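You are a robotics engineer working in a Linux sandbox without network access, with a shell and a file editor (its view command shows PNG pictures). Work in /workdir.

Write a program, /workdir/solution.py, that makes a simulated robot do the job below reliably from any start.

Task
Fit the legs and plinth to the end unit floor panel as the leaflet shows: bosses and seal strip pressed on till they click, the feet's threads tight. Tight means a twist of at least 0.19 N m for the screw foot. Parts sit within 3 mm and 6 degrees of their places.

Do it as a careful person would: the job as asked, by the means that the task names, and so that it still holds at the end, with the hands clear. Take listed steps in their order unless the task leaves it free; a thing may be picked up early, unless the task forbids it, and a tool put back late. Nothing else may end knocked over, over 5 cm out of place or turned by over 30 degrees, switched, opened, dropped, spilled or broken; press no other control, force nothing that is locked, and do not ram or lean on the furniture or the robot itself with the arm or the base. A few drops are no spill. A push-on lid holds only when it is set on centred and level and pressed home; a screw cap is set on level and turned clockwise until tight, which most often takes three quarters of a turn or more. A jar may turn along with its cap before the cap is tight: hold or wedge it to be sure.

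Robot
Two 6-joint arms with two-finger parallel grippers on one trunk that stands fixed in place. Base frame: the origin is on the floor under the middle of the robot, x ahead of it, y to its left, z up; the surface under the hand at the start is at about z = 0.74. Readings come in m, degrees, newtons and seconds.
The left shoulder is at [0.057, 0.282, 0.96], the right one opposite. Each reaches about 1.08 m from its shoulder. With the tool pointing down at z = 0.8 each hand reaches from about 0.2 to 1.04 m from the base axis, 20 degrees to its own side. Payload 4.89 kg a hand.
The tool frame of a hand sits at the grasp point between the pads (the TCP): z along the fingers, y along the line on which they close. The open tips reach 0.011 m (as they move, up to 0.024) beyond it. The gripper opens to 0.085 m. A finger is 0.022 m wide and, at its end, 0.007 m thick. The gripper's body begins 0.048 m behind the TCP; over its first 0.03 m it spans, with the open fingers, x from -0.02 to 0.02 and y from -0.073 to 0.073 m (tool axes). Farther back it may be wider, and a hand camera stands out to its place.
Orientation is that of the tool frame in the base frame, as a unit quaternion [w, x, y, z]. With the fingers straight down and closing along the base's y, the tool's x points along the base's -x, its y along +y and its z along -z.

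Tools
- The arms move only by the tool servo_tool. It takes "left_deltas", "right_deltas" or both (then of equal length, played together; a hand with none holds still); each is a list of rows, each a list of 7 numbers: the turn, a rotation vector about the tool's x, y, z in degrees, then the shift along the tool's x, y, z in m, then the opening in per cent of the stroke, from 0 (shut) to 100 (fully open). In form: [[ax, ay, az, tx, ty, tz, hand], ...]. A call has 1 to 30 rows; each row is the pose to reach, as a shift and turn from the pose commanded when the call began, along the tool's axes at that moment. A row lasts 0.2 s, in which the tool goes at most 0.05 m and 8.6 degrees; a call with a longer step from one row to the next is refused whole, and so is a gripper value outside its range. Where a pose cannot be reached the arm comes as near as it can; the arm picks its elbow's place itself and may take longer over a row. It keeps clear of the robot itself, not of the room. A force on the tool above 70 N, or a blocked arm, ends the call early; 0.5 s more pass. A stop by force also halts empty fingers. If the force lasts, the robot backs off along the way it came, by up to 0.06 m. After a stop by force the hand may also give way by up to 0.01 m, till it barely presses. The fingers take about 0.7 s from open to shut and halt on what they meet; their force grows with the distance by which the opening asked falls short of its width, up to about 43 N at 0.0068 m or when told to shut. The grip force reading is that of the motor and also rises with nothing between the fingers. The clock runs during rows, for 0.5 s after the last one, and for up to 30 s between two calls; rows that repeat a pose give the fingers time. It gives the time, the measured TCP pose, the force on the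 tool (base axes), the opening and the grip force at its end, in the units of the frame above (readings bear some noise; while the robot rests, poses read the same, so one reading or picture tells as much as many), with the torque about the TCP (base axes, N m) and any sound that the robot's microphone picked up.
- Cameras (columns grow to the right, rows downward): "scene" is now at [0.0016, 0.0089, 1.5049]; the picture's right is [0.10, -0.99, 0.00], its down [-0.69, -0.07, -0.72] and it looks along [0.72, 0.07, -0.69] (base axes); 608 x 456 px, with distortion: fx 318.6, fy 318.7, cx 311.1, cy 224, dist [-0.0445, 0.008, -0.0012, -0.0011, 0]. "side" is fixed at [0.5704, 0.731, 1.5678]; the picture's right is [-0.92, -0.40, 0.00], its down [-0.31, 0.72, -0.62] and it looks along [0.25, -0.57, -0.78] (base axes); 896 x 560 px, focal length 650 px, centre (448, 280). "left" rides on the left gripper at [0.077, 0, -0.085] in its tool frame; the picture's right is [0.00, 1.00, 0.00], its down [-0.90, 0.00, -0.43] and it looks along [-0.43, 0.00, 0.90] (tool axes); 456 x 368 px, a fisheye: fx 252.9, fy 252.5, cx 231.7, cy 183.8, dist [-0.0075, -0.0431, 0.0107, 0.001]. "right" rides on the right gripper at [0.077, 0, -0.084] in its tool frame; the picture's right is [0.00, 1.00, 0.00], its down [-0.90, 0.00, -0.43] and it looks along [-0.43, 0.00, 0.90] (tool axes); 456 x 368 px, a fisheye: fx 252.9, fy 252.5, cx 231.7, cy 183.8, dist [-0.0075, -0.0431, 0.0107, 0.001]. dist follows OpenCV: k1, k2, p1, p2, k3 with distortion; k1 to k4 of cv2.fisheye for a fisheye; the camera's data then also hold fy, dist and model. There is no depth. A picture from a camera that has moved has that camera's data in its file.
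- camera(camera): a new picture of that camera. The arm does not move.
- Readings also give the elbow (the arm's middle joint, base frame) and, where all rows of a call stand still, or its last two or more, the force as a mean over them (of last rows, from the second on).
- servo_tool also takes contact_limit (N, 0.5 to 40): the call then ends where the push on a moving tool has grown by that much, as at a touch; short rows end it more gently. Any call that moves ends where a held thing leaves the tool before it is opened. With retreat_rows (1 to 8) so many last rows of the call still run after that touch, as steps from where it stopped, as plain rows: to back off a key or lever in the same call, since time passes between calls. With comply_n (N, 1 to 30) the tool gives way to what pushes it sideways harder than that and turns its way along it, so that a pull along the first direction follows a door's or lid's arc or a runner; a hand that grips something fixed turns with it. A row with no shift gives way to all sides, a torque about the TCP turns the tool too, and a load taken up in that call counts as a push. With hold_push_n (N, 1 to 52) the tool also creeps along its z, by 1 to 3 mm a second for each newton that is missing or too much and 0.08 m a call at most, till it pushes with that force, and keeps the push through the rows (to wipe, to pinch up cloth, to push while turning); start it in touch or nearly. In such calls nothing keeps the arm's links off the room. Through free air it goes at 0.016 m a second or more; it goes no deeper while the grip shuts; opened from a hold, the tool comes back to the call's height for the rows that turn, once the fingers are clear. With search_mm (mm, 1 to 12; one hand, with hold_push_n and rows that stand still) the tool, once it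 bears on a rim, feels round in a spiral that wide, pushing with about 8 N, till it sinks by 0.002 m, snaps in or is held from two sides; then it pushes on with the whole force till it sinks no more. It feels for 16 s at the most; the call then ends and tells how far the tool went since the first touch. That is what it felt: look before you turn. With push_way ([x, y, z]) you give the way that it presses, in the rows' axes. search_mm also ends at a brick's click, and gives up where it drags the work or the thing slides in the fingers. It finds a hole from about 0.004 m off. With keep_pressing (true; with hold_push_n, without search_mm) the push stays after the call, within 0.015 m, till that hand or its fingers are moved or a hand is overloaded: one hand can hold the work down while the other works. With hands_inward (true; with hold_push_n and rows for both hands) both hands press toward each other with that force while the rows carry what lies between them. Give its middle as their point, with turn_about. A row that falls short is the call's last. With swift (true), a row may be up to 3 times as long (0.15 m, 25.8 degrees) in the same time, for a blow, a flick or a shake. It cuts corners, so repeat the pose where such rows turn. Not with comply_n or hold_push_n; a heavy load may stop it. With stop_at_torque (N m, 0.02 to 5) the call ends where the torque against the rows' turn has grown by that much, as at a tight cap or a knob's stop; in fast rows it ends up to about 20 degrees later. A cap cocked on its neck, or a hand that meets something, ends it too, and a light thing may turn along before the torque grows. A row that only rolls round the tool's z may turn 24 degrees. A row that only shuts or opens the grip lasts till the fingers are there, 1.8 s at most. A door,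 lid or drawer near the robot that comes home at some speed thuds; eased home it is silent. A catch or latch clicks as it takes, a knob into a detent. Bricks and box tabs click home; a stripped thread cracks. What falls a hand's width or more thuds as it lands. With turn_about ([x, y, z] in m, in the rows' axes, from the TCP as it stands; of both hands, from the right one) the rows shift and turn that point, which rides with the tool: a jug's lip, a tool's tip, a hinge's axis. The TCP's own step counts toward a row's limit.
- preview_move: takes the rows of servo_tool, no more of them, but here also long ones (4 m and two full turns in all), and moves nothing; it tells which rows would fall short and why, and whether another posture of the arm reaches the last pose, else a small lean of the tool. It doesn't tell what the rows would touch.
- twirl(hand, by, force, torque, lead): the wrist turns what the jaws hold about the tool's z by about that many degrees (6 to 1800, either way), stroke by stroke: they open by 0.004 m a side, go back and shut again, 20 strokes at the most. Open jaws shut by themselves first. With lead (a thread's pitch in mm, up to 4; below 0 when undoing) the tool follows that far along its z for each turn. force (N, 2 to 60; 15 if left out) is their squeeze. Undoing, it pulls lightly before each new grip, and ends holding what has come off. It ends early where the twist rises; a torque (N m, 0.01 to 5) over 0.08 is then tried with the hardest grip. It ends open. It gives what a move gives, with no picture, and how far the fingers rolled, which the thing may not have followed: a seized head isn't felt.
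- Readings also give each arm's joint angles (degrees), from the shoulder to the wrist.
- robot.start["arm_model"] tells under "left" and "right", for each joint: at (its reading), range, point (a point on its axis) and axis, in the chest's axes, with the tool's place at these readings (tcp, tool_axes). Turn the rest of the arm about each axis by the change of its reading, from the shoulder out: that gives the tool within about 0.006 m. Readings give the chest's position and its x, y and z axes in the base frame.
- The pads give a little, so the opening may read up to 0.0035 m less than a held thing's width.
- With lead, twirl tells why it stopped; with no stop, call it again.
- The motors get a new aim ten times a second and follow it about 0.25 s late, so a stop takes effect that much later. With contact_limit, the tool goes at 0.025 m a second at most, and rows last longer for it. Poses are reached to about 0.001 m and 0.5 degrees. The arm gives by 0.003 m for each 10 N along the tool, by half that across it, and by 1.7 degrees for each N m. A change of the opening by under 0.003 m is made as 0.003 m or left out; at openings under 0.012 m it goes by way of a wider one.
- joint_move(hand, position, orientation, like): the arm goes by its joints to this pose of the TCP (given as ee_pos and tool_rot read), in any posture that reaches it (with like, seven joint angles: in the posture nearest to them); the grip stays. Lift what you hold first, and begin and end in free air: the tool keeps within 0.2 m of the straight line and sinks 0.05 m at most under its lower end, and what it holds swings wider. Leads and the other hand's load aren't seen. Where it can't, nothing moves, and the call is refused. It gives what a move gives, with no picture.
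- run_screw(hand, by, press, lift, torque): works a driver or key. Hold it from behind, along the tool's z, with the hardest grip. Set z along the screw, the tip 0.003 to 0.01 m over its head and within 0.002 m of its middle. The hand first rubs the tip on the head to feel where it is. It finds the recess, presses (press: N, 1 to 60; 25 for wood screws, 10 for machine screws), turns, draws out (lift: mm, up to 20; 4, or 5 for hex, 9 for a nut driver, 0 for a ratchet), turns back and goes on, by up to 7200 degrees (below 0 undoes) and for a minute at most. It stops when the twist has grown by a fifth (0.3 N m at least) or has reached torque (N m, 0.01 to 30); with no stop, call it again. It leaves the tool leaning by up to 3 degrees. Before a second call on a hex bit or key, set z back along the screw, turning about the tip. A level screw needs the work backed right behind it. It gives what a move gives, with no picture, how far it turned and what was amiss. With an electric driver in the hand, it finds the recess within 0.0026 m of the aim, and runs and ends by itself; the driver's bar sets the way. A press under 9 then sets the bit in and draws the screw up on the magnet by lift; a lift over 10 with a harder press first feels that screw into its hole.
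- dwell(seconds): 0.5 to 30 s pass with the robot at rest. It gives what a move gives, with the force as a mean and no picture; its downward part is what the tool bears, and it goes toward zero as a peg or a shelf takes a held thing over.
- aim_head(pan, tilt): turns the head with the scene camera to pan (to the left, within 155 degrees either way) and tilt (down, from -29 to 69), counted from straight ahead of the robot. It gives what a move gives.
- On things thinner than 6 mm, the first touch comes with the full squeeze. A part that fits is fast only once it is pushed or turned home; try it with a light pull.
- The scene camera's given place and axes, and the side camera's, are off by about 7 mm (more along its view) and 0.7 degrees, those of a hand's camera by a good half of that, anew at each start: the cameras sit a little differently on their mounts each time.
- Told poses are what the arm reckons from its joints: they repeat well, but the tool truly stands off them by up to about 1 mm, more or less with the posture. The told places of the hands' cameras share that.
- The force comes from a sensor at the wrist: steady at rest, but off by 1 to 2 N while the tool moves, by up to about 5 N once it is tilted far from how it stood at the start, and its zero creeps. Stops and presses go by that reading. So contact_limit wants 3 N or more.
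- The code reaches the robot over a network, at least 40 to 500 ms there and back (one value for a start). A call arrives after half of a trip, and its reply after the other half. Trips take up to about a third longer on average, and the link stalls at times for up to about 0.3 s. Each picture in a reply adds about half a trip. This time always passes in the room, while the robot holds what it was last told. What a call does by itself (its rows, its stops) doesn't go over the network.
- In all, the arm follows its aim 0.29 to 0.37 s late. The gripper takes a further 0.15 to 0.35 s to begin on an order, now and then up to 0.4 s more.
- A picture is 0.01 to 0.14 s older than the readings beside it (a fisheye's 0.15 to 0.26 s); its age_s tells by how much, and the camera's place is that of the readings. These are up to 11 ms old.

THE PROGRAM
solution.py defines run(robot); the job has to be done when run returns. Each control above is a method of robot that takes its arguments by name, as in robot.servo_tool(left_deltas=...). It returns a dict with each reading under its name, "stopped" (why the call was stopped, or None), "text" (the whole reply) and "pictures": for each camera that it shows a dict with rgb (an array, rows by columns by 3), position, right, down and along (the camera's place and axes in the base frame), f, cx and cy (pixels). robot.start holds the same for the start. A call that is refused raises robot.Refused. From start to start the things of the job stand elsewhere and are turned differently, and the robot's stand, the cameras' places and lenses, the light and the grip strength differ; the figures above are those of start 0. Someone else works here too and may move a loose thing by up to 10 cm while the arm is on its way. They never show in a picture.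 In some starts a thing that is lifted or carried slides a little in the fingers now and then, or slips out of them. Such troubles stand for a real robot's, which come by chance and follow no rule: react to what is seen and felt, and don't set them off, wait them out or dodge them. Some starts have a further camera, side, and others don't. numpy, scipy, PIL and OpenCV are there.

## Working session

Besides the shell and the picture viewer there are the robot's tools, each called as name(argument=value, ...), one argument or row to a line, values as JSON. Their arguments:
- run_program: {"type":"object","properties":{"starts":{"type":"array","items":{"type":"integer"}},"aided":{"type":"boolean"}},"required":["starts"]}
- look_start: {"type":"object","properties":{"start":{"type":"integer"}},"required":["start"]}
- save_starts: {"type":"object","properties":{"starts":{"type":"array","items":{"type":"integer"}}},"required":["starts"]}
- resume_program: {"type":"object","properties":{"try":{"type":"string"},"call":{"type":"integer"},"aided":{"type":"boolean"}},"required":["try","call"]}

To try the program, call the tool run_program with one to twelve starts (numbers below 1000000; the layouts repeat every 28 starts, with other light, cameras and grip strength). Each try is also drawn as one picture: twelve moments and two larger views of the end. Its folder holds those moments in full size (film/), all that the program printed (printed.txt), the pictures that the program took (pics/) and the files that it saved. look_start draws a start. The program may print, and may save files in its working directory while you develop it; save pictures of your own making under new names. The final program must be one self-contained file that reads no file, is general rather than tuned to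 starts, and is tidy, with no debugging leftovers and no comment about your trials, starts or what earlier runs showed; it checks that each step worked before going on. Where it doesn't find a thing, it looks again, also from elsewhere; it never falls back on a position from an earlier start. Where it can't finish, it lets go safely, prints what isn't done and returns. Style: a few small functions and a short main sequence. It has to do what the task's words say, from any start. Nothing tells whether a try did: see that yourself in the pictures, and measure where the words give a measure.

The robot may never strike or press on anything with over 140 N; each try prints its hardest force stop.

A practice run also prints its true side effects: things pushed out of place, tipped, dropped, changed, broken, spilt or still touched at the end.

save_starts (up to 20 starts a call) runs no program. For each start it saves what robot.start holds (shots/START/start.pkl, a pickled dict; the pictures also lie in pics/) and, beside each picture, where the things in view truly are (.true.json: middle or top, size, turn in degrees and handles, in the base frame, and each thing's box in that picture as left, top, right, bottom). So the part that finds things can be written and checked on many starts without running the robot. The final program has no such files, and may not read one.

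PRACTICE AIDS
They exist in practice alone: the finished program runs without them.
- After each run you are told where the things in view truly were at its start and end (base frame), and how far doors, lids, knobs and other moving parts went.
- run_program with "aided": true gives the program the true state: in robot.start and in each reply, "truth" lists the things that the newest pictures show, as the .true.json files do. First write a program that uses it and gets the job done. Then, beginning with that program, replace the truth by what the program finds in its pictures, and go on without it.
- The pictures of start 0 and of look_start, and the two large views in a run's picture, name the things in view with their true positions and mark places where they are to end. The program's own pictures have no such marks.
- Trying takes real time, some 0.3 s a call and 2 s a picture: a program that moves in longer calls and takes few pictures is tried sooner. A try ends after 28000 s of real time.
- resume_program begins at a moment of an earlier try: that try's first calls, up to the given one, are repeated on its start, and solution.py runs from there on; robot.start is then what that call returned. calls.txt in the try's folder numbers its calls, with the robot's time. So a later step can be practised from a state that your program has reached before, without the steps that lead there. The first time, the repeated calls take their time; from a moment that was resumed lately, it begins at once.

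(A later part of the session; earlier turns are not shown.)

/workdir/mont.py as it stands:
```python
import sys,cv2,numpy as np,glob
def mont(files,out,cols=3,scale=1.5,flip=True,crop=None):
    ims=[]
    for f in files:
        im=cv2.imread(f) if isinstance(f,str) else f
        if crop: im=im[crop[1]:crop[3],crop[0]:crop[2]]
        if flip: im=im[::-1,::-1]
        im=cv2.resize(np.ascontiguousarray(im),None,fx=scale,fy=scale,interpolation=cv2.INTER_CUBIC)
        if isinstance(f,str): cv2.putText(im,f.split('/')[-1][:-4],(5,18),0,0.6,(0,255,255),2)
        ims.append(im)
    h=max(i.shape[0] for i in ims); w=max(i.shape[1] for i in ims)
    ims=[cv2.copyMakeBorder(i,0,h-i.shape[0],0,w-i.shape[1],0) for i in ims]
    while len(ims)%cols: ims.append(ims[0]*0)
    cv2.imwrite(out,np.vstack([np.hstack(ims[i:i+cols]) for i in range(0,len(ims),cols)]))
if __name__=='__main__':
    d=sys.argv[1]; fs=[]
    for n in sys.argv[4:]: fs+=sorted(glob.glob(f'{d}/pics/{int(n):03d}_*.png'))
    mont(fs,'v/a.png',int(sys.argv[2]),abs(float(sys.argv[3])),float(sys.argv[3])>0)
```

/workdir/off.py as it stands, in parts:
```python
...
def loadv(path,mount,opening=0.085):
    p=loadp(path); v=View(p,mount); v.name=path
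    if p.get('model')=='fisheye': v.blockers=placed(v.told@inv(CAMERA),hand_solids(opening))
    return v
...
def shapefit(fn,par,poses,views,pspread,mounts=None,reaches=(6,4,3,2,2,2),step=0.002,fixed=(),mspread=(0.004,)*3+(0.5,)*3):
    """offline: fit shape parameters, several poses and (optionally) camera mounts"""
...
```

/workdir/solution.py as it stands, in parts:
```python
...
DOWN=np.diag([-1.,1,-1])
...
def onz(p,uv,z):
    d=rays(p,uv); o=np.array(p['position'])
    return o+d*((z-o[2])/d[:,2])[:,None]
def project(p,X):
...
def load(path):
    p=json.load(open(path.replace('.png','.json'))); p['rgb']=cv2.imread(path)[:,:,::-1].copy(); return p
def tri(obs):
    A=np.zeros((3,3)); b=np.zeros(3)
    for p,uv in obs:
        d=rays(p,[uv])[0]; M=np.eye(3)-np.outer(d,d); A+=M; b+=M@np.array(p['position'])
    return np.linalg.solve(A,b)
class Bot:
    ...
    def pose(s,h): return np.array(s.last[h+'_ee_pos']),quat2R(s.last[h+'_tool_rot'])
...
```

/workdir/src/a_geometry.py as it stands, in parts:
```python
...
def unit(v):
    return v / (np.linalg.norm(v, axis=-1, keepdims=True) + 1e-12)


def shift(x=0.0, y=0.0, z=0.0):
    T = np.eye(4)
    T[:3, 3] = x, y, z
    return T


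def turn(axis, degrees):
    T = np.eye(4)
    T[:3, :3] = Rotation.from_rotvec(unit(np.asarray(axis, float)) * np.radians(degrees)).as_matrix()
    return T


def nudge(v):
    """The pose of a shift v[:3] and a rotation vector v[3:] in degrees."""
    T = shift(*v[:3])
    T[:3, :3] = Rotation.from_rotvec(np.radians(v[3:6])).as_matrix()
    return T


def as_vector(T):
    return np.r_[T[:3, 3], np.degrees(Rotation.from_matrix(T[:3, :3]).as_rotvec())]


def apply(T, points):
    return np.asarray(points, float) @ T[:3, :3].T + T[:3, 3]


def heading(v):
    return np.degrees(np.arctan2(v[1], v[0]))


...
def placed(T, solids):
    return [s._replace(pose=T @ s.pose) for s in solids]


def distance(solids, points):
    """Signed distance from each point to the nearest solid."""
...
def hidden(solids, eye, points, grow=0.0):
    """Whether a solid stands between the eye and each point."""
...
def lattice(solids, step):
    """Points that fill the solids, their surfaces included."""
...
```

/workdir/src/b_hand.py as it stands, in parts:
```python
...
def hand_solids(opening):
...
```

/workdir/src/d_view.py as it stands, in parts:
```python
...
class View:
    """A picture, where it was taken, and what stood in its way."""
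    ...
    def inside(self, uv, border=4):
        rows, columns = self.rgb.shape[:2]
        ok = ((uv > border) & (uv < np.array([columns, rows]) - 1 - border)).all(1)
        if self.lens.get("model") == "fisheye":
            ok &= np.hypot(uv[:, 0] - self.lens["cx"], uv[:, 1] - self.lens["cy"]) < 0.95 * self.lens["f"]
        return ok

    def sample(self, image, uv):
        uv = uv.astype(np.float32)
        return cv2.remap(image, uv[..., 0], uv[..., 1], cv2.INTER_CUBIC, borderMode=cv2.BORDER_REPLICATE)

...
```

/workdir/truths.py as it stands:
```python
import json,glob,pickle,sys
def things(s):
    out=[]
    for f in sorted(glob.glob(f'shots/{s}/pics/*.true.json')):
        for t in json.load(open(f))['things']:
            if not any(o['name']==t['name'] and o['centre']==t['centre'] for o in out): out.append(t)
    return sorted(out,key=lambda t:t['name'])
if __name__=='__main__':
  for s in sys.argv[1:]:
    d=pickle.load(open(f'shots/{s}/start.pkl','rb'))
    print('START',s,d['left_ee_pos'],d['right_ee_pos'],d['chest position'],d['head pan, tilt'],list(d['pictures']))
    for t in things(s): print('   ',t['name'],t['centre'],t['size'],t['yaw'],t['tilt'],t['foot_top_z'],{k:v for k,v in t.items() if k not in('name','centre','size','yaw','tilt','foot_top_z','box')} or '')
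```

View /workdir/v/a.png

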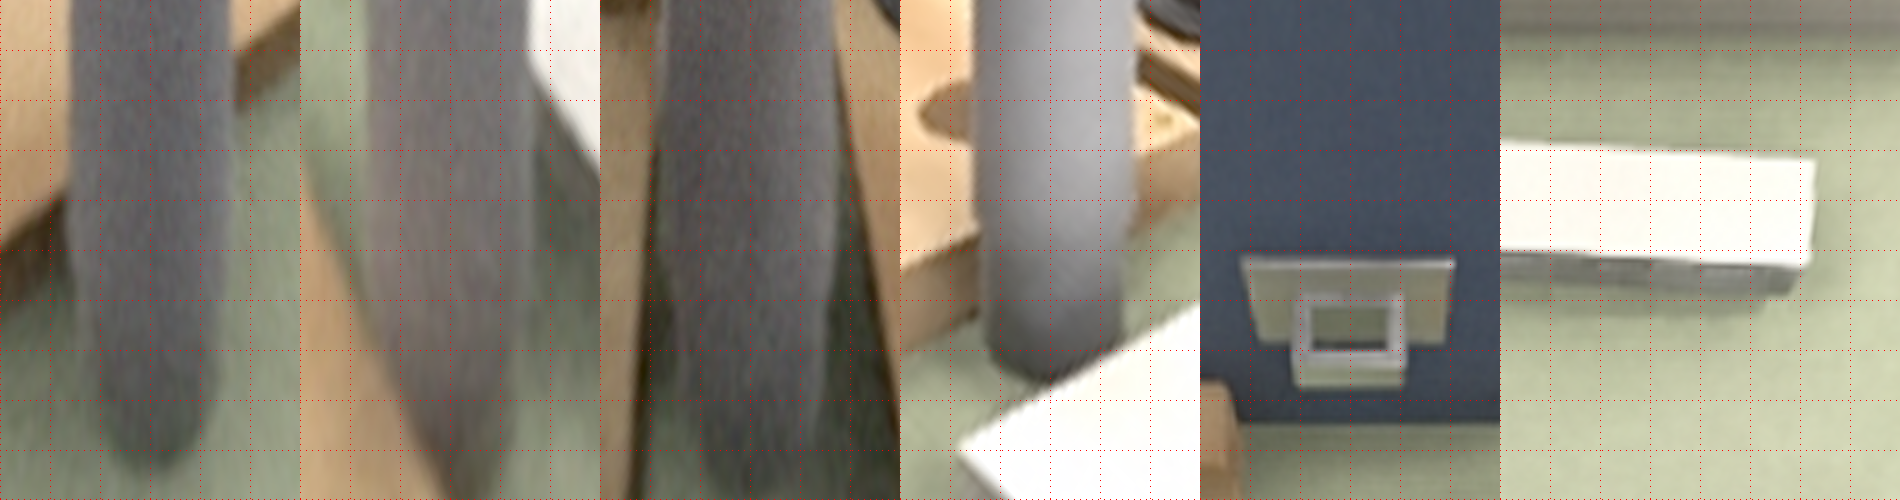

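```bash
cd /workdir
cat > m5.py <<'E'
from off import *
import pickle, dev
from truths import things
d='runs/005_start2/pics/'
M=pickle.load(open('m5.pkl','rb'))
V={int(f.split('/')[-1][:3]):loadv(f,M[h]) for h in M for f in sorted(glob.glob(d+f'*_{h}.png'))[1:]}
def strip(p): return [box(-p['w'],p['w'],-.15,.15,0,p['h'])],[]
shapefit(strip,dict(w=.0105,h=.012),[shift(.654,.012,.74)@turn(Z,-3)],[V[i] for i in(88,86,83,38,5,8,50,52,55,60)],[.003,.003,.0005,.01,.01,2],reaches=(8,6,4,3,2,2))
def bench(p): return [box(0,.8,0,.5,-p['t'],0)],[]
shapefit(bench,dict(t=.04),[shift(.525,.373,.877)],[V[i] for i in(41,33,36,31,24,26)],[.01,.01,.01,.01,.01,1],reaches=(10,8,6,4,3,2,2),step=.004)
s=dev.load('shots/0/pics/000_side.png'); q=dev.load('shots/0/pics/000_scene.png'); s2=dev.load('shots/2/pics/000_side.png'); s2['position'][1]+=0.15
s1=dev.load('shots/1/pics/000_side.png'); s1['position'][1]+=0.1
print('block',dev.tri([(s1,(114,443)),(s2,(1119-896,430))]),dev.tri([(s1,(229,492)),(s2,(1180-896,472))]),dev.tri([(s1,(250,463)),(s2,(1195-896,459))]))
print('vise',dev.onz(s2,[(1030-896,340),(1065-896,345),(1000-896,390)],0.93))
print('boxes',dev.onz(q,[(450,259),(473,261),(436,209),(468,211),(457,233),(480,235)],0.74))
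# colours
rows={}
for st in range(28):
    T=things(st); y0=[t for t in T if 'board' in t['name']][0]['centre'][1]
    for h in('left','right','scene'):
        v=loadv(f'shots/{st}/pics/000_{h}.png',np.eye(4))
        def col(P):
            P=np.array(P,float).reshape(-1,3); uv=v.project(P); ok=v.inside(uv)&~hidden(v.blockers,v.pose[:3,3],P,.004)
            return v.sample(v.rgb,uv[ok][None])[0] if ok.any() else np.zeros((0,3))
        g=col([(x,y0+y,.74) for x in np.arange(.6,1.02,.01) for y in np.arange(-.5,.49,.01)])
        if len(g)<300 or h=='scene': continue
        lg=np.log(g+4); gr=lg[:,1]-np.maximum(lg[:,0],lg[:,2]); sel=gr>np.percentile(gr,75)-0.05
        ref=np.median(lg[sel],0); rows.setdefault('ref',[]).append([[ref[0]-ref[1],ref[2]-ref[1],ref[1]]])
        def add(k,c):
            if len(c): l=np.log(np.maximum(c,0)+4)-ref; rows.setdefault(k,[]).append(np.c_[l[:,0]-l[:,1],l[:,2]-l[:,1],l[:,1]])
        add('table',g[sel]); add('wood',col([(.725,y0+.375,.758),(.895,y0+.375,.758),(.865,y0-.205,.758)]))
        for t in T:
            c=np.array(t['centre']); n=t['name']
            if 'ring' in n: c=c+[0,0,-.006]+0.019*np.array([np.cos(np.radians(t['yaw']+90)),np.sin(np.radians(t['yaw']+90)),0])
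            if 'board' in n: c=c+[0,0,-.02]
            add(n,col(c+np.random.randn(6,3)*(0.001 if 'ring' in n else .004)))
for k,r in rows.items():
    r=np.vstack(r); print(f'{k:22s}',len(r),*[np.round(np.percentile(r[:,i],[3,20,50,80,97]),2) for i in range(3)])
E
python3 m5.py
```

```text
med|e| 0.71 3333 {'w': 11.1, 'h': 3.3}
    [0.6631 0.0079 0.7408] [ 0.    0.   -2.85]
med|e| 0.36 925 {'t': 34.1}
    [0.5305 0.3698 0.8786] [-0.    0.    0.16]
block [0.98723398 0.63375684 0.91667734] [0.86153991 0.62832953 0.88998523] [0.84919204 0.60249975 0.9090446 ]
vise [[1.2403916  0.59285401 0.93      ]
 [1.17935452 0.56594778 0.93      ]
 [1.20635842 0.69355916 0.93      ]]
boxes [[ 0.67792166 -0.3601559   0.74      ]
 [ 0.67646047 -0.43124127  0.74      ]
 [ 0.91632714 -0.35869921  0.74      ]
 [ 0.91714651 -0.47508377  0.74      ]
 [ 0.79737888 -0.40837339  0.74      ]
 [ 0.79538813 -0.48524301  0.74      ]]
ref                    55 [-0.12 -0.09 -0.06 -0.04 -0.  ] [-0.29 -0.26 -0.24 -0.2  -0.18] [4.75 4.85 4.97 5.07 5.22]
table                  57753 [-0.02 -0.01  0.    0.02  0.05] [-0.04 -0.01 -0.    0.02  0.21] [-0.72 -0.21  0.    0.13  0.42]
wood                   96 [0.12 0.24 0.27 0.3  0.32] [-0.19 -0.15 -0.12 -0.06  0.12] [-0.97 -0.03  0.07  0.18  0.35]
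end unit floor panel   187 [0.04 0.07 0.09 0.1  0.11] [0.16 0.17 0.19 0.2  0.22] [0.21 0.47 0.53 0.59 0.63]
leg boss               534 [0.05 0.08 0.12 0.16 0.22] [0.06 0.12 0.18 0.21 0.25] [-2.05 -1.5  -1.21 -0.9  -0.21]
leg tube               505 [0.03 0.05 0.07 0.08 0.12] [0.17 0.21 0.23 0.25 0.28] [-1.02 -0.58 -0.41 -0.18  0.04]
plinth peg ring        516 [0.09 0.46 0.61 0.7  0.76] [-0.78 -0.65 -0.46 -0.18 -0.02] [-0.77 -0.38 -0.19 -0.08  0.12]
plinth vent grille     61 [0.03 0.04 0.05 0.06 0.08] [0.12 0.15 0.17 0.19 0.21] [-0.84 -0.52 -0.18 -0.05  0.1 ]
screw foot             599 [0.05 0.07 0.08 0.09 0.21] [-0.01  0.16  0.21  0.23  0.25] [-1.39 -0.95 -0.77 -0.59 -0.18]
```

```bash
cd /workdir; cat > src/f_arm.py <<'E'
# ---------------------------------------------------------------- the arms

UPPER_ARM, FOREARM, INSET, WRIST, TOOL = 0.425, 0.392, 0.134, 0.1, 0.242
LONGEST = UPPER_ARM + FOREARM - 0.006
HAND_POINTS = {}


class Trouble(Exception):
    """A step did not work."""


def hand_points(opening):
    key = round(opening / 0.002)
    if key not in HAND_POINTS:
        solids = hand_solids(key * 0.002) + CAMERA_SOLIDS
        points = lattice(solids, 0.011)
        HAND_POINTS[key] = points[distance(solids, points) > -0.002]
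    return HAND_POINTS[key]


def eased(count):
    """Shares of the way that start and end gently."""
    t = np.arange(1, count + 1) / count
    return 0.5 * t + 0.5 * t * t * (3 - 2 * t)


class Arm:
    """One arm with its hand and camera. A posture is: the heading of the arm's plane, the reach and height of the
    wrist in that plane, and the wrist's pitch, swing and roll."""

    def __init__(self, robot, name, readings):
        self.robot, self.name, self.readings = robot, name, readings
        self.side = 1 if name == "left" else -1
        self.shoulder = np.array(readings["chest position"]) + robot.start["arm_model"][name]["point"][0]
        self.mount = np.eye(4)
        self.asked = STROKE

    @property
    def pose(self):
        T = shift(*self.readings[self.name + "_ee_pos"])
        T[:3, :3] = Rotation.from_quat(np.roll(self.readings[self.name + "_tool_rot"], -1)).as_matrix()
        return T

    @property
    def opening(self):
        return min(self.readings[self.name + "_gripper_width"], STROKE)

    @property
    def force(self):
        return np.array(self.readings[self.name + "_contact_force"])

    def posture(self, T):
        z = T[:3, 2]
        w = T[:3, 3] - TOOL * z - self.shoulder
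        way = np.arctan2(w[1], w[0]) + self.side * np.arcsin(min(1, INSET / np.hypot(w[0], w[1])))
        ahead, across = np.array([np.cos(way), np.sin(way), 0]), np.array([-np.sin(way), np.cos(way), 0])
        a = unit(np.cross(z, across))
        p = w - WRIST * a
        pitch, roll = np.arctan2(a[2], a @ ahead), np.arctan2(-np.cross(z, a) @ T[:3, 0], -a @ T[:3, 0])
        return np.array([np.degrees(way), p @ ahead, p[2], *np.degrees([pitch, np.arcsin(z @ across), roll])])

    def pose_at(self, q):
        wrist = shift(*self.shoulder) @ turn(Z, q[0]) @ shift(q[1], -self.side * INSET, q[2]) @ turn(Y, -q[3])
        return wrist @ shift(WRIST) @ turn(X, q[4]) @ DOWN @ turn(Z, q[5]) @ shift(z=TOOL)

    def slack(self, T):
        """How far the pose lies within the arm's reach, in m; below zero it is out of reach."""
        q = self.posture(T)
        return min(LONGEST - np.hypot(q[1], q[2]), q[1] - 0.2, (168 - abs(q[5])) / 500, (65 - abs(q[4])) / 500)

    def link_points(self, T):
        """Points on the axes of the forearm and of the wrist's housings."""
        q = self.posture(T)
        plane = shift(*self.shoulder) @ turn(Z, q[0])
        span = min(np.hypot(q[1], q[2]), LONGEST)
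        rise = np.arctan2(q[2], q[1]) + np.arccos((UPPER_ARM ** 2 + span ** 2 - FOREARM ** 2) / (2 * UPPER_ARM * span))
        elbow, end, cap, p = apply(plane, [[UPPER_ARM * np.cos(rise), 0, UPPER_ARM * np.sin(rise)], [q[1], 0, q[2]],
                                           [q[1], self.side * 0.02, q[2]], [q[1], -self.side * INSET, q[2]]])
        w = T[:3, 3] - TOOL * T[:3, 2]
        links = [(elbow, end, 12), (cap, p, 6), (p - 0.3 * (w - p), w, 5), (w - 0.03 * T[:3, 2], w + 0.05 * T[:3, 2], 3)]
        return np.vstack([np.linspace(*link) for link in links])

    def clearance(self, T, opening, room, load=None):
        """The least gap between the room and the arm, its hand and the points of its load (tool frame)."""
        points = hand_points(opening) if load is None else np.vstack([hand_points(opening), load])
        return min(room.gap(apply(T, points)), room.gap(self.link_points(T)) - 0.047)

    def call(self, control, **arguments):
        reply = getattr(self.robot, control)(**arguments)
        self.readings.update(reply)
        return reply

    def play(self, poses, opening=None, **options):
        """Runs through poses, a row each, with the fingers at an opening (m)."""
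        self.asked = self.asked if opening is None else float(np.clip(opening, 0, STROKE))
        while True:
            rows = []
            for T in poses[:30]:
                v = as_vector(inv(self.pose) @ T)
                if np.linalg.norm(v[3:]) > 170:
                    break
                rows.append([*map(float, v[3:]), *map(float, v[:3]), 100 * self.asked / STROKE])
            reply = self.call("servo_tool", **{self.name + "_deltas": rows}, **options)
            poses = poses[len(rows):]
            if not poses or reply["stopped"]:
                return reply

    def straight(self, goal, step=0.02):
        start = self.pose
        v = as_vector(inv(start) @ goal)
        count = int(1.3 * max(np.linalg.norm(v[:3]) / step, np.linalg.norm(v[3:]) / 6)) + 1
        return [start @ nudge(v * t) for t in eased(count)]

    def line(self, goal, opening=None, step=0.02, **options):
        return self.play(self.straight(goal, step), opening, **options)

    def fingers(self, opening):
        return self.play([self.pose], opening)

    def sweep(self, postures):
        """Poses along a chain of postures, spaced as rows."""
        chain = np.vstack([np.linspace(a, b, 12, endpoint=False) for a, b in zip(postures, postures[1:])] + [postures[-1]])
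        poses = [self.pose_at(q) for q in chain]
        steps = np.array([as_vector(inv(a) @ b) for a, b in zip(poses, poses[1:])])
        time = np.r_[0, np.cumsum(np.maximum(np.linalg.norm(steps[:, :3], axis=1) / 0.047,
                                             np.linalg.norm(steps[:, 3:], axis=1) / 8.1) + 1e-6)]
        marks = time[-1] * eased(int(1.27 * time[-1]) + 1)
        return [self.pose_at([np.interp(t, time, column) for column in chain.T]) for t in marks]

    def route(self, goal, opening, room, load=None):
        """Rows that lead to the goal clear of the room: directly, or by way of raised postures."""
        ends = [self.posture(self.pose), self.posture(goal)]
        gaps = [self.clearance(T, opening, room, load) for T in (self.pose, goal)]

        def raised(q, height, back):
            height = max(q[2], min(q[2] + height, 0.45))
            return np.r_[q[0], min(q[1] - back, np.sqrt(max(LONGEST, np.hypot(*q[1:3])) ** 2 - height ** 2)), height, q[3:]]

        def margin(poses):
            worst = 1.0
            for a, b in zip([self.pose] + poses, poses):
                for T in (a @ nudge(as_vector(inv(a) @ b) / 2), b):
                    away = [np.linalg.norm(T[:3, 3] - end[:3, 3]) for end in (self.pose, goal)]
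                    wanted = min([0.02] + [0.7 * gap - 0.001 + 0.15 * d for gap, d in zip(gaps, away)])
                    worst = min(worst, self.clearance(T, opening, room, load) - wanted)
                    if worst < 0:
                        return worst
            return worst

        lifts = sorted(itertools.product((0, 0.05, 0.1, 0.17, 0.25), (0, 0.05, 0.1, 0.17, 0.25), (0, 0.06, 0.15)),
                       key=lambda c: c[0] + c[1] + 4 * c[2])
        for first, last, back in lifts:
            poses = self.sweep([ends[0], raised(ends[0], first, back), raised(ends[1], last, back), ends[1]])
            if margin(poses) >= 0:
                return poses
        raise Trouble("no clear way for the %s arm" % self.name)

    def travel(self, goal, room, opening=None, load=None):
        width = self.opening if opening is None else max(opening, self.opening)
        reply = self.play(self.route(goal, width, room, load), opening)
        if np.linalg.norm(self.pose[:3, 3] - goal[:3, 3]) > 0.01:
            raise Trouble("the %s arm was stopped: %s" % (self.name, reply["stopped"]))

    def look(self):
        picture = self.robot.camera(camera=self.name)["pictures"][self.name]
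        return View(picture, self.mount, placed(self.pose, hand_solids(self.opening)))


def aimed(eye, target, way=None):
    """The tool pose that puts the hand's camera at the eye, with the target in the free part of its picture."""
    along = unit(np.asarray(target, float) - eye)
    way = heading(along) if way is None else way
    right = unit(np.cross(turn(Z, way)[:3, 0] + 0.5 * Z, along))
    camera = shift(*eye)
    camera[:3, :3] = np.column_stack([right, np.cross(along, right), along])
    return camera @ turn(X, -8) @ inv(CAMERA)


E
cat > src/e_room.py <<'E'
# ---------------------------------------------------------------- the room

class Room:
    """Solids to keep clear of, and points of things whose shape is not known."""

    def __init__(self, solids, cloud=None):
        self.solids, self.cloud = solids, cloud
        self.centres = np.array([s.pose[:3, 3] for s in solids])
        self.extents = np.array([np.abs(s.pose[:3, :3]) @ s.half for s in solids])

    def gap(self, points, care=0.08):
        lo, hi = points.min(0) - care, points.max(0) + care
        near = ((self.centres + self.extents > lo) & (self.centres - self.extents < hi)).all(1)
        gap = min(care, distance(list(itertools.compress(self.solids, near)), points).min())
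        if self.cloud is not None:
            gap = min(gap, self.cloud.query(points, distance_upper_bound=0.03)[0].min() - 0.003)
        return gap


E
cat > build.sh <<'E'
#!/bin/bash
cd /workdir; cat src/[a-z]_*.py "$@" > solution.py
E
chmod +x build.sh
cat > ex3.py <<'E'
def run(robot):
    import time; t0=time.time()
    readings=dict(robot.start)
    arms=[Arm(robot,n,readings) for n in('left','right')]
    room=Room([box(0.52,1.5,-1,1,0.6,0.895),box(1.1,1.5,-1,1,0.6,1.02)])
    py=[t for t in robot.start['truth'] if 'panel' in t['name']][0]['centre'][1]
    rest=lambda a: shift(0.45,a.side*0.42,1.05)@DOWN
    arms[1].travel(rest(arms[1]),room)
    for a in arms:
        s=a.side
        for eye,t,way in [((0.64,0.15*s,1.14),(0.78,0.15*s),0),((0.58,py+0.29*s,1.1),(0.72,py+0.27*s),0),((0.8,py+0.27*s,1.08),(0.88,py+0.2*s),-30*s),((0.72,py+0.2*s,1.02),(0.78,py+0.03*s),-75*s),((0.68,py-0.03*s,1.02),(0.8,py+0.1*s),45*s)]:
            T=aimed(np.array(eye),(*t,0.76),way)
            if a.slack(T)<0: print('slack',a.slack(T),eye)
            a.travel(T,room); v=a.look()
            e=as_vector(inv(T)@a.pose); print(a.name,np.round(e*[1e3,1e3,1e3,1,1,1],2),readings['time_s'],round(time.time()-t0))
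        if s>0: a.travel(rest(a),room)
E
./build.sh ex3.py
cat > mock.py <<'E'
import pickle,numpy as np
from scipy.spatial.transform import Rotation as Rot
from truths import things
class Mock:
    class Refused(Exception): pass
    def __init__(s,n):
        s.start=pickle.load(open(f'/workdir/shots/{n}/start.pkl','rb')); s.start['truth']=things(n); s.d=dict(s.start); s.calls=0
    def servo_tool(s,**k):
        s.calls+=1
        for h in('left','right'):
            rows=k.get(h+'_deltas')
            if rows is None: continue
            assert 1<=len(rows)<=30
            r=np.array([[0]*7]+rows); R=Rot.from_rotvec(r[:,:3],degrees=True)
            assert np.linalg.norm(np.diff(r[:,3:6],axis=0),axis=1).max()<=0.05,np.linalg.norm(np.diff(r[:,3:6],axis=0),axis=1).max()
            assert np.degrees((R[:-1].inv()*R[1:]).magnitude()).max()<=8.6,np.degrees((R[:-1].inv()*R[1:]).magnitude()).max()
            R0=Rot.from_quat(np.roll(s.d[h+'_tool_rot'],-1))
            s.d[h+'_ee_pos']=list(np.array(s.d[h+'_ee_pos'])+R0.apply(r[-1,3:6])); s.d[h+'_tool_rot']=list(np.roll((R0*R[-1]).as_quat(),1))
            s.d[h+'_gripper_width']=r[-1,6]*0.00085; s.d['time_s']=round(s.d['time_s']+0.2*len(rows)+0.8,1)
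        return dict(s.d)
    def camera(s,camera): return dict(s.d)
E
python3 -c "
from mock import *
exec(open('solution.py').read())
m=Mock(0); a=Arm(m,'left',dict(m.start)); print(a.posture(a.pose), m.start['left_joint angles'])
T=shift(.8,.1,.9)@turn((1,2,0),30)@DOWN@turn(Z,50); print(np.abs(a.pose_at(a.posture(T))-T).max())
print(as_vector(inv(View(m.start['pictures']['left'],np.eye(4)).told)@a.pose@CAMERA))
run(Mock(2)); run(Mock(8))
"
```

```text
[-1.22642005  0.39668184  0.3375      0.          0.         -1.22642005] [1.2, 2.0, 0.0, 100.9, 102.8, 90.0, 1.2]
2.9742874829707944e-12
[-0.00079988 -0.00030963  0.00018525 -0.01891706  0.03381706  0.00127437]
left [-0. -0.  0.  0. -0.  0.] 5.6 0
left [-0.  0.  0. -0. -0.  0.] 7.0 0
left [-0.  0.  0. -0. -0. -0.] 9.0 0
left [-0.  0.  0. -0. -0. -0.] 11.4 0
left [-0. -0.  0.  0. -0.  0.] 16.2 0
right [-0.  0.  0. -0. -0. -0.] 23.2 0
right [-0. -0.  0.  0. -0.  0.] 25.2 0
right [-0. -0.  0.  0. -0.  0.] 27.2 0
right [-0. -0.  0.  0. -0.  0.] 29.6 0
right [-0.  0.  0. -0. -0. -0.] 34.4 0
left [-0. -0.  0.  0. -0.  0.] 4.8 0
left [-0.  0.  0. -0. -0. -0.] 7.4 0
left [-0.  0.  0. -0. -0. -0.] 9.4 0
left [ 0.  0.  0. -0.  0. -0.] 11.8 0
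left [-0. -0.  0.  0. -0.  0.] 16.6 0
right [-0.  0.  0. -0. -0. -0.] 22.6 0
right [-0.  0.  0. -0. -0. -0.] 24.0 0
slack -0.00904762797222558 (0.8, -0.101, 1.08)
right [-0. -0.  0.  0. -0.  0.] 26.0 0
right [-0. -0.  0.  0. -0.  0.] 28.4 0
right [-0.  0.  0. -0.  0. -0.] 33.2 0
```

run_program(
  starts=[1,7,15,23],
  aided=true,
)

```text
start 1: the program ran to its end; ended at 36 s after 22 calls; force stops 0; side effects: none; picture: runs/006_start1/film.png
truly, at the start (base frame, m): end unit floor panel middle [0.785, 0.031, 0.749], turned -88.0 degrees; leg tube middle [0.63, 0.33, 0.805], turned 24.0 degrees; leg tube middle [0.625, 0.194, 0.805], turned -53.0 degrees; leg tube middle [0.7, 0.37, 0.805], turned -117.0 degrees; leg tube middle [0.766, 0.233, 0.805], turned -90.0 degrees; plinth peg ring middle [0.737, -0.217, 0.755], turned 111.0 degrees; plinth peg ring middle [0.877, -0.196, 0.755], turned -86.0 degrees; notched plinth board middle [0.975, -0.1, 0.816], turned -90.0 degrees; plinth vent grille middle [0.953, 0.125, 0.765], turned -45.0 degrees; leg boss middle [0.854, 0.317, 0.768], turned -90.0 degrees; screw foot middle [0.798, -0.429, 0.761], turned -165.0 degrees; leg boss middle [0.854, 0.233, 0.768], turned -90.0 degrees; screw foot middle [0.768, -0.331, 0.761], turned -170.0 degrees; leg boss middle [0.992, 0.324, 0.762], turned -83.0 degrees; screw foot middle [0.684, -0.319, 0.761], turned -96.0 degrees; leg boss middle [0.936, 0.233, 0.768], turned -90.0 degrees
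truly, at the end (base frame, m): end unit floor panel middle [0.785, 0.031, 0.749], turned -88.0 degrees; leg tube middle [0.63, 0.33, 0.805], turned 24.0 degrees; leg tube middle [0.625, 0.194, 0.805], turned -53.0 degrees; leg tube middle [0.7, 0.37, 0.805], turned -117.0 degrees; leg tube middle [0.766, 0.233, 0.805], turned -90.0 degrees; plinth peg ring middle [0.737, -0.217, 0.755], turned 111.0 degrees; plinth peg ring middle [0.877, -0.196, 0.755], turned -86.0 degrees; notched plinth board middle [0.975, -0.1, 0.816], turned -90.0 degrees; plinth vent grille middle [0.953, 0.125, 0.765], turned -45.0 degrees; leg boss middle [0.854, 0.317, 0.768], turned -90.0 degrees; screw foot middle [0.798, -0.429, 0.761], turned -165.0 degrees; leg boss middle [0.854, 0.233, 0.768], turned -90.0 degrees; screw foot middle [0.768, -0.331, 0.761], turned -170.0 degrees; leg boss middle [0.992, 0.324, 0.762], turned -83.0 degrees; screw foot middle [0.684, -0.319, 0.761], turned -96.0 degrees; leg boss middle [0.936, 0.233, 0.768], turned -90.0 degrees
left [ 0.12  0.    1.35 -0.23  0.09  0.01] 5.8 9
left [-0.22  0.15 -0.18  0.12 -0.16 -0.13] 7.7 12
left [-0.03 -1.    1.21  0.15  0.14 -0.11] 9.8 16
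left [ 0.89 -0.37 -0.75 -0.01  0.06  0.42] 12.4 22
left [-0.42 -0.22 -0.03  0.24  0.12 -0.18] 17.3 29
right [-0.27  0.3  -0.43  0.01  0.2   0.23] 24.0 42
right [ 0.   -0.94 -0.14 -0.13 -0.39 -0.1 ] 25.7 46
right [-0.08  1.05  1.82  0.21  0.13 -0.11] 27.9 51
right [ 0.03 -1.11 -1.05 -0.13  0.19  0.18] 30.4 59
right [ 0.24 -0.23 -1.27 -0.07  0.3   0.01] 35.4 67

start 7: the program ran to its end; ended at 44 s after 22 calls; force stops 0; side effects: none; picture: runs/006_start7/film.png
truly, at the start (base frame, m): end unit floor panel middle [0.805, 0.168, 0.749], turned 89.0 degrees; leg tube middle [0.75, 0.532, 0.805], turned -128.0 degrees; leg tube middle [0.628, 0.391, 0.805], turned -78.0 degrees; leg tube middle [0.645, 0.525, 0.805], turned -78.0 degrees; leg tube middle [0.655, 0.234, 0.805], turned 147.0 degrees; plinth peg ring middle [0.825, -0.295, 0.755], turned -57.0 degrees; plinth peg ring middle [0.732, -0.163, 0.755], turned -91.0 degrees; notched plinth board middle [0.975, 0.05, 0.816], turned -90.0 degrees; plinth vent grille middle [0.976, 0.277, 0.765], turned -81.0 degrees; leg boss middle [0.854, 0.467, 0.768], turned -90.0 degrees; screw foot middle [0.824, -0.113, 0.761], turned -90.0 degrees; leg boss middle [0.854, 0.383, 0.768], turned -90.0 degrees; screw foot middle [0.703, -0.082, 0.761], turned 157.0 degrees; leg boss middle [0.936, 0.467, 0.768], turned -90.0 degrees; screw foot middle [0.72, -0.24, 0.761], turned 52.0 degrees; leg boss middle [0.936, 0.383, 0.768], turned -90.0 degrees
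truly, at the end (base frame, m): end unit floor panel middle [0.805, 0.168, 0.749], turned 89.0 degrees; leg tube middle [0.75, 0.532, 0.805], turned -128.0 degrees; leg tube middle [0.628, 0.391, 0.805], turned -78.0 degrees; leg tube middle [0.645, 0.525, 0.805], turned -78.0 degrees; leg tube middle [0.655, 0.234, 0.805], turned 147.0 degrees; plinth peg ring middle [0.825, -0.295, 0.755], turned -57.0 degrees; plinth peg ring middle [0.732, -0.163, 0.755], turned -91.0 degrees; notched plinth board middle [0.975, 0.05, 0.816], turned -90.0 degrees; plinth vent grille middle [0.976, 0.277, 0.765], turned -81.0 degrees; leg boss middle [0.854, 0.467, 0.768], turned -90.0 degrees; screw foot middle [0.824, -0.113, 0.761], turned -90.0 degrees; leg boss middle [0.854, 0.383, 0.768], turned -90.0 degrees; screw foot middle [0.703, -0.082, 0.761], turned 157.0 degrees; leg boss middle [0.936, 0.467, 0.768], turned -90.0 degrees; screw foot middle [0.72, -0.24, 0.761], turned 52.0 degrees; leg boss middle [0.936, 0.383, 0.768], turned -90.0 degrees
left [ 0.18  0.    0.65 -0.23  0.32 -0.11] 5.2 9
left [-0.63  0.11  0.96  0.12 -0.28 -0.13] 8.8 14
left [-0.5  -1.63 -0.25  0.04  0.18  0.11] 11.8 19
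left [ 1.09  0.61  0.18 -0.06 -0.34  0.26] 15.2 25
left [ 0.46  0.34  0.45 -0.12  0.1  -0.13] 21.1 34
right [0.18 0.2  0.55 0.01 0.43 0.23] 28.4 46
right [-0.8  -0.27  0.07 -0.25 -0.15 -0.21] 30.8 51
slack -0.008717229240701285 (0.8, -0.10200000000000001, 1.08)
right [ 1.66 -0.39  0.61  0.33 -0.31 -0.02] 34.1 59
right [-1.25 -0.27 -0.37 -0.19  0.03 -0.07] 37.5 65
right [-0.57  0.43 -0.31  0.22  0.05  0.12] 43.3 76

start 15: the program ran to its end; ended at 34 s after 22 calls; force stops 0; side effects: none; picture: runs/006_start15/film.png
truly, at the start (base frame, m): end unit floor panel middle [0.807, -0.022, 0.749], turned -95.0 degrees; leg tube middle [0.621, 0.268, 0.805], turned -64.0 degrees; leg tube middle [0.684, 0.183, 0.805], turned -90.0 degrees; leg tube middle [0.619, 0.186, 0.805], turned -169.0 degrees; leg tube middle [0.766, 0.183, 0.805], turned -90.0 degrees; plinth peg ring middle [0.692, -0.27, 0.755], turned 120.0 degrees; plinth peg ring middle [0.733, -0.353, 0.755], turned -85.0 degrees; notched plinth board middle [0.975, -0.15, 0.816], turned -90.0 degrees; plinth vent grille middle [0.97, 0.079, 0.765], turned -87.0 degrees; leg boss middle [0.759, 0.32, 0.762], turned -107.0 degrees; screw foot middle [0.834, -0.483, 0.761], turned 161.0 degrees; leg boss middle [0.854, 0.183, 0.768], turned -90.0 degrees; screw foot middle [0.824, -0.397, 0.761], turned -90.0 degrees; leg boss middle [0.951, 0.32, 0.762], turned 15.0 degrees; screw foot middle [0.683, -0.445, 0.761], turned 164.0 degrees; leg boss middle [0.936, 0.183, 0.768], turned -90.0 degrees
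truly, at the end (base frame, m): end unit floor panel middle [0.807, -0.022, 0.749], turned -95.0 degrees; leg tube middle [0.621, 0.268, 0.805], turned -64.0 degrees; leg tube middle [0.684, 0.183, 0.805], turned -90.0 degrees; leg tube middle [0.619, 0.186, 0.805], turned -169.0 degrees; leg tube middle [0.766, 0.183, 0.805], turned -90.0 degrees; plinth peg ring middle [0.692, -0.27, 0.755], turned 120.0 degrees; plinth peg ring middle [0.733, -0.353, 0.755], turned -85.0 degrees; notched plinth board middle [0.975, -0.15, 0.816], turned -90.0 degrees; plinth vent grille middle [0.97, 0.079, 0.765], turned -87.0 degrees; leg boss middle [0.759, 0.32, 0.762], turned -107.0 degrees; screw foot middle [0.834, -0.483, 0.761], turned 161.0 degrees; leg boss middle [0.854, 0.183, 0.768], turned -90.0 degrees; screw foot middle [0.824, -0.397, 0.761], turned -90.0 degrees; leg boss middle [0.951, 0.32, 0.762], turned 15.0 degrees; screw foot middle [0.683, -0.445, 0.761], turned 164.0 degrees; leg boss middle [0.936, 0.183, 0.768], turned -90.0 degrees
left [-0.23 -0.1   0.27 -0.    0.09 -0.11] 3.7 6
left [-0.01  0.25 -0.1  -0.33 -0.15  0.  ] 5.5 9
left [ 0.23 -1.01 -0.19  0.45 -0.06  0.  ] 7.7 13
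left [ 0.48  0.54  0.26 -0.15  0.14  0.12] 10.2 18
left [0.14 0.33 0.86 0.   0.25 0.26] 15.2 25
right [-0.05 -0.6  -0.14  0.46  0.2   0.22] 22.1 36
right [-0.4   0.27  1.46 -0.49 -0.15 -0.43] 24.0 40
right [ 0.27 -0.97 -0.   -0.04  0.18 -0.  ] 26.2 45
right [-0.54 -0.64 -0.16  0.35 -0.13 -0.14] 28.8 52
right [-0.52  0.23  0.62  0.09 -0.    0.24] 33.9 62

start 23: the program ran to its end; ended at 37 s after 22 calls; force stops 0; side effects: none; picture: runs/006_start23/film.png
truly, at the start (base frame, m): end unit floor panel middle [0.793, 0.053, 0.749], turned -91.0 degrees; leg tube middle [0.647, 0.425, 0.805], turned -95.0 degrees; leg tube middle [0.629, 0.277, 0.805], turned 75.0 degrees; leg tube middle [0.766, 0.367, 0.805], turned -90.0 degrees; leg tube middle [0.631, 0.374, 0.805], turned -93.0 degrees; plinth peg ring middle [0.702, -0.169, 0.755], turned 69.0 degrees; plinth peg ring middle [0.853, -0.382, 0.755], turned 180.0 degrees; notched plinth board middle [0.975, -0.05, 0.816], turned -90.0 degrees; plinth vent grille middle [0.931, -0.096, 0.765], turned -94.0 degrees; leg boss middle [0.854, 0.367, 0.768], turned -90.0 degrees; screw foot middle [0.789, -0.16, 0.761], turned -98.0 degrees; leg boss middle [0.854, 0.283, 0.768], turned -90.0 degrees; screw foot middle [0.764, -0.33, 0.761], turned 94.0 degrees; leg boss middle [0.936, 0.367, 0.768], turned -90.0 degrees; screw foot middle [0.906, -0.213, 0.761], turned -90.0 degrees; leg boss middle [0.936, 0.283, 0.768], turned -90.0 degrees
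truly, at the end (base frame, m): end unit floor panel middle [0.793, 0.053, 0.749], turned -91.0 degrees; leg tube middle [0.647, 0.425, 0.805], turned -95.0 degrees; leg tube middle [0.629, 0.277, 0.805], turned 75.0 degrees; leg tube middle [0.766, 0.367, 0.805], turned -90.0 degrees; leg tube middle [0.631, 0.374, 0.805], turned -93.0 degrees; plinth peg ring middle [0.702, -0.169, 0.755], turned 69.0 degrees; plinth peg ring middle [0.853, -0.382, 0.755], turned 180.0 degrees; notched plinth board middle [0.975, -0.05, 0.816], turned -90.0 degrees; plinth vent grille middle [0.931, -0.096, 0.765], turned -94.0 degrees; leg boss middle [0.854, 0.367, 0.768], turned -90.0 degrees; screw foot middle [0.789, -0.16, 0.761], turned -98.0 degrees; leg boss middle [0.854, 0.283, 0.768], turned -90.0 degrees; screw foot middle [0.764, -0.33, 0.761], turned 94.0 degrees; leg boss middle [0.936, 0.367, 0.768], turned -90.0 degrees; screw foot middle [0.906, -0.213, 0.761], turned -90.0 degrees; leg boss middle [0.936, 0.283, 0.768], turned -90.0 degrees
left [-0.55 -0.2  -0.12 -0.    0.09 -0.11] 3.8 6
left [ 0.52  0.15  0.26  0.25 -0.04  0.2 ] 6.2 10
left [-0.11  0.74  0.01 -0.29  0.26 -0.25] 8.6 14
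left [ 0.56 -0.35 -0.75  0.14 -0.22  0.07] 11.4 20
left [ 0.48 -0.16  0.74  0.27 -0.23 -0.19] 16.7 31
right [-0.33  0.7   0.27  0.12  0.32  0.23] 23.7 42
right [ 0.05 -0.52 -0.62 -0.25 -0.27 -0.21] 25.7 46
right [-0.68  0.16  0.67  0.02 -0.05  0.1 ] 28.2 52
right [ 0.94  0.69 -0.56 -0.01  0.17 -0.1 ] 31.0 60
right [-0.3  -0.27  0.15 -0.37 -0.09 -0.05] 36.2 69
```

```bash
ls /workdir/runs
```

```text
002_start3
004_start0
005_start2
006_start1
006_start15
006_start23
006_start7
```

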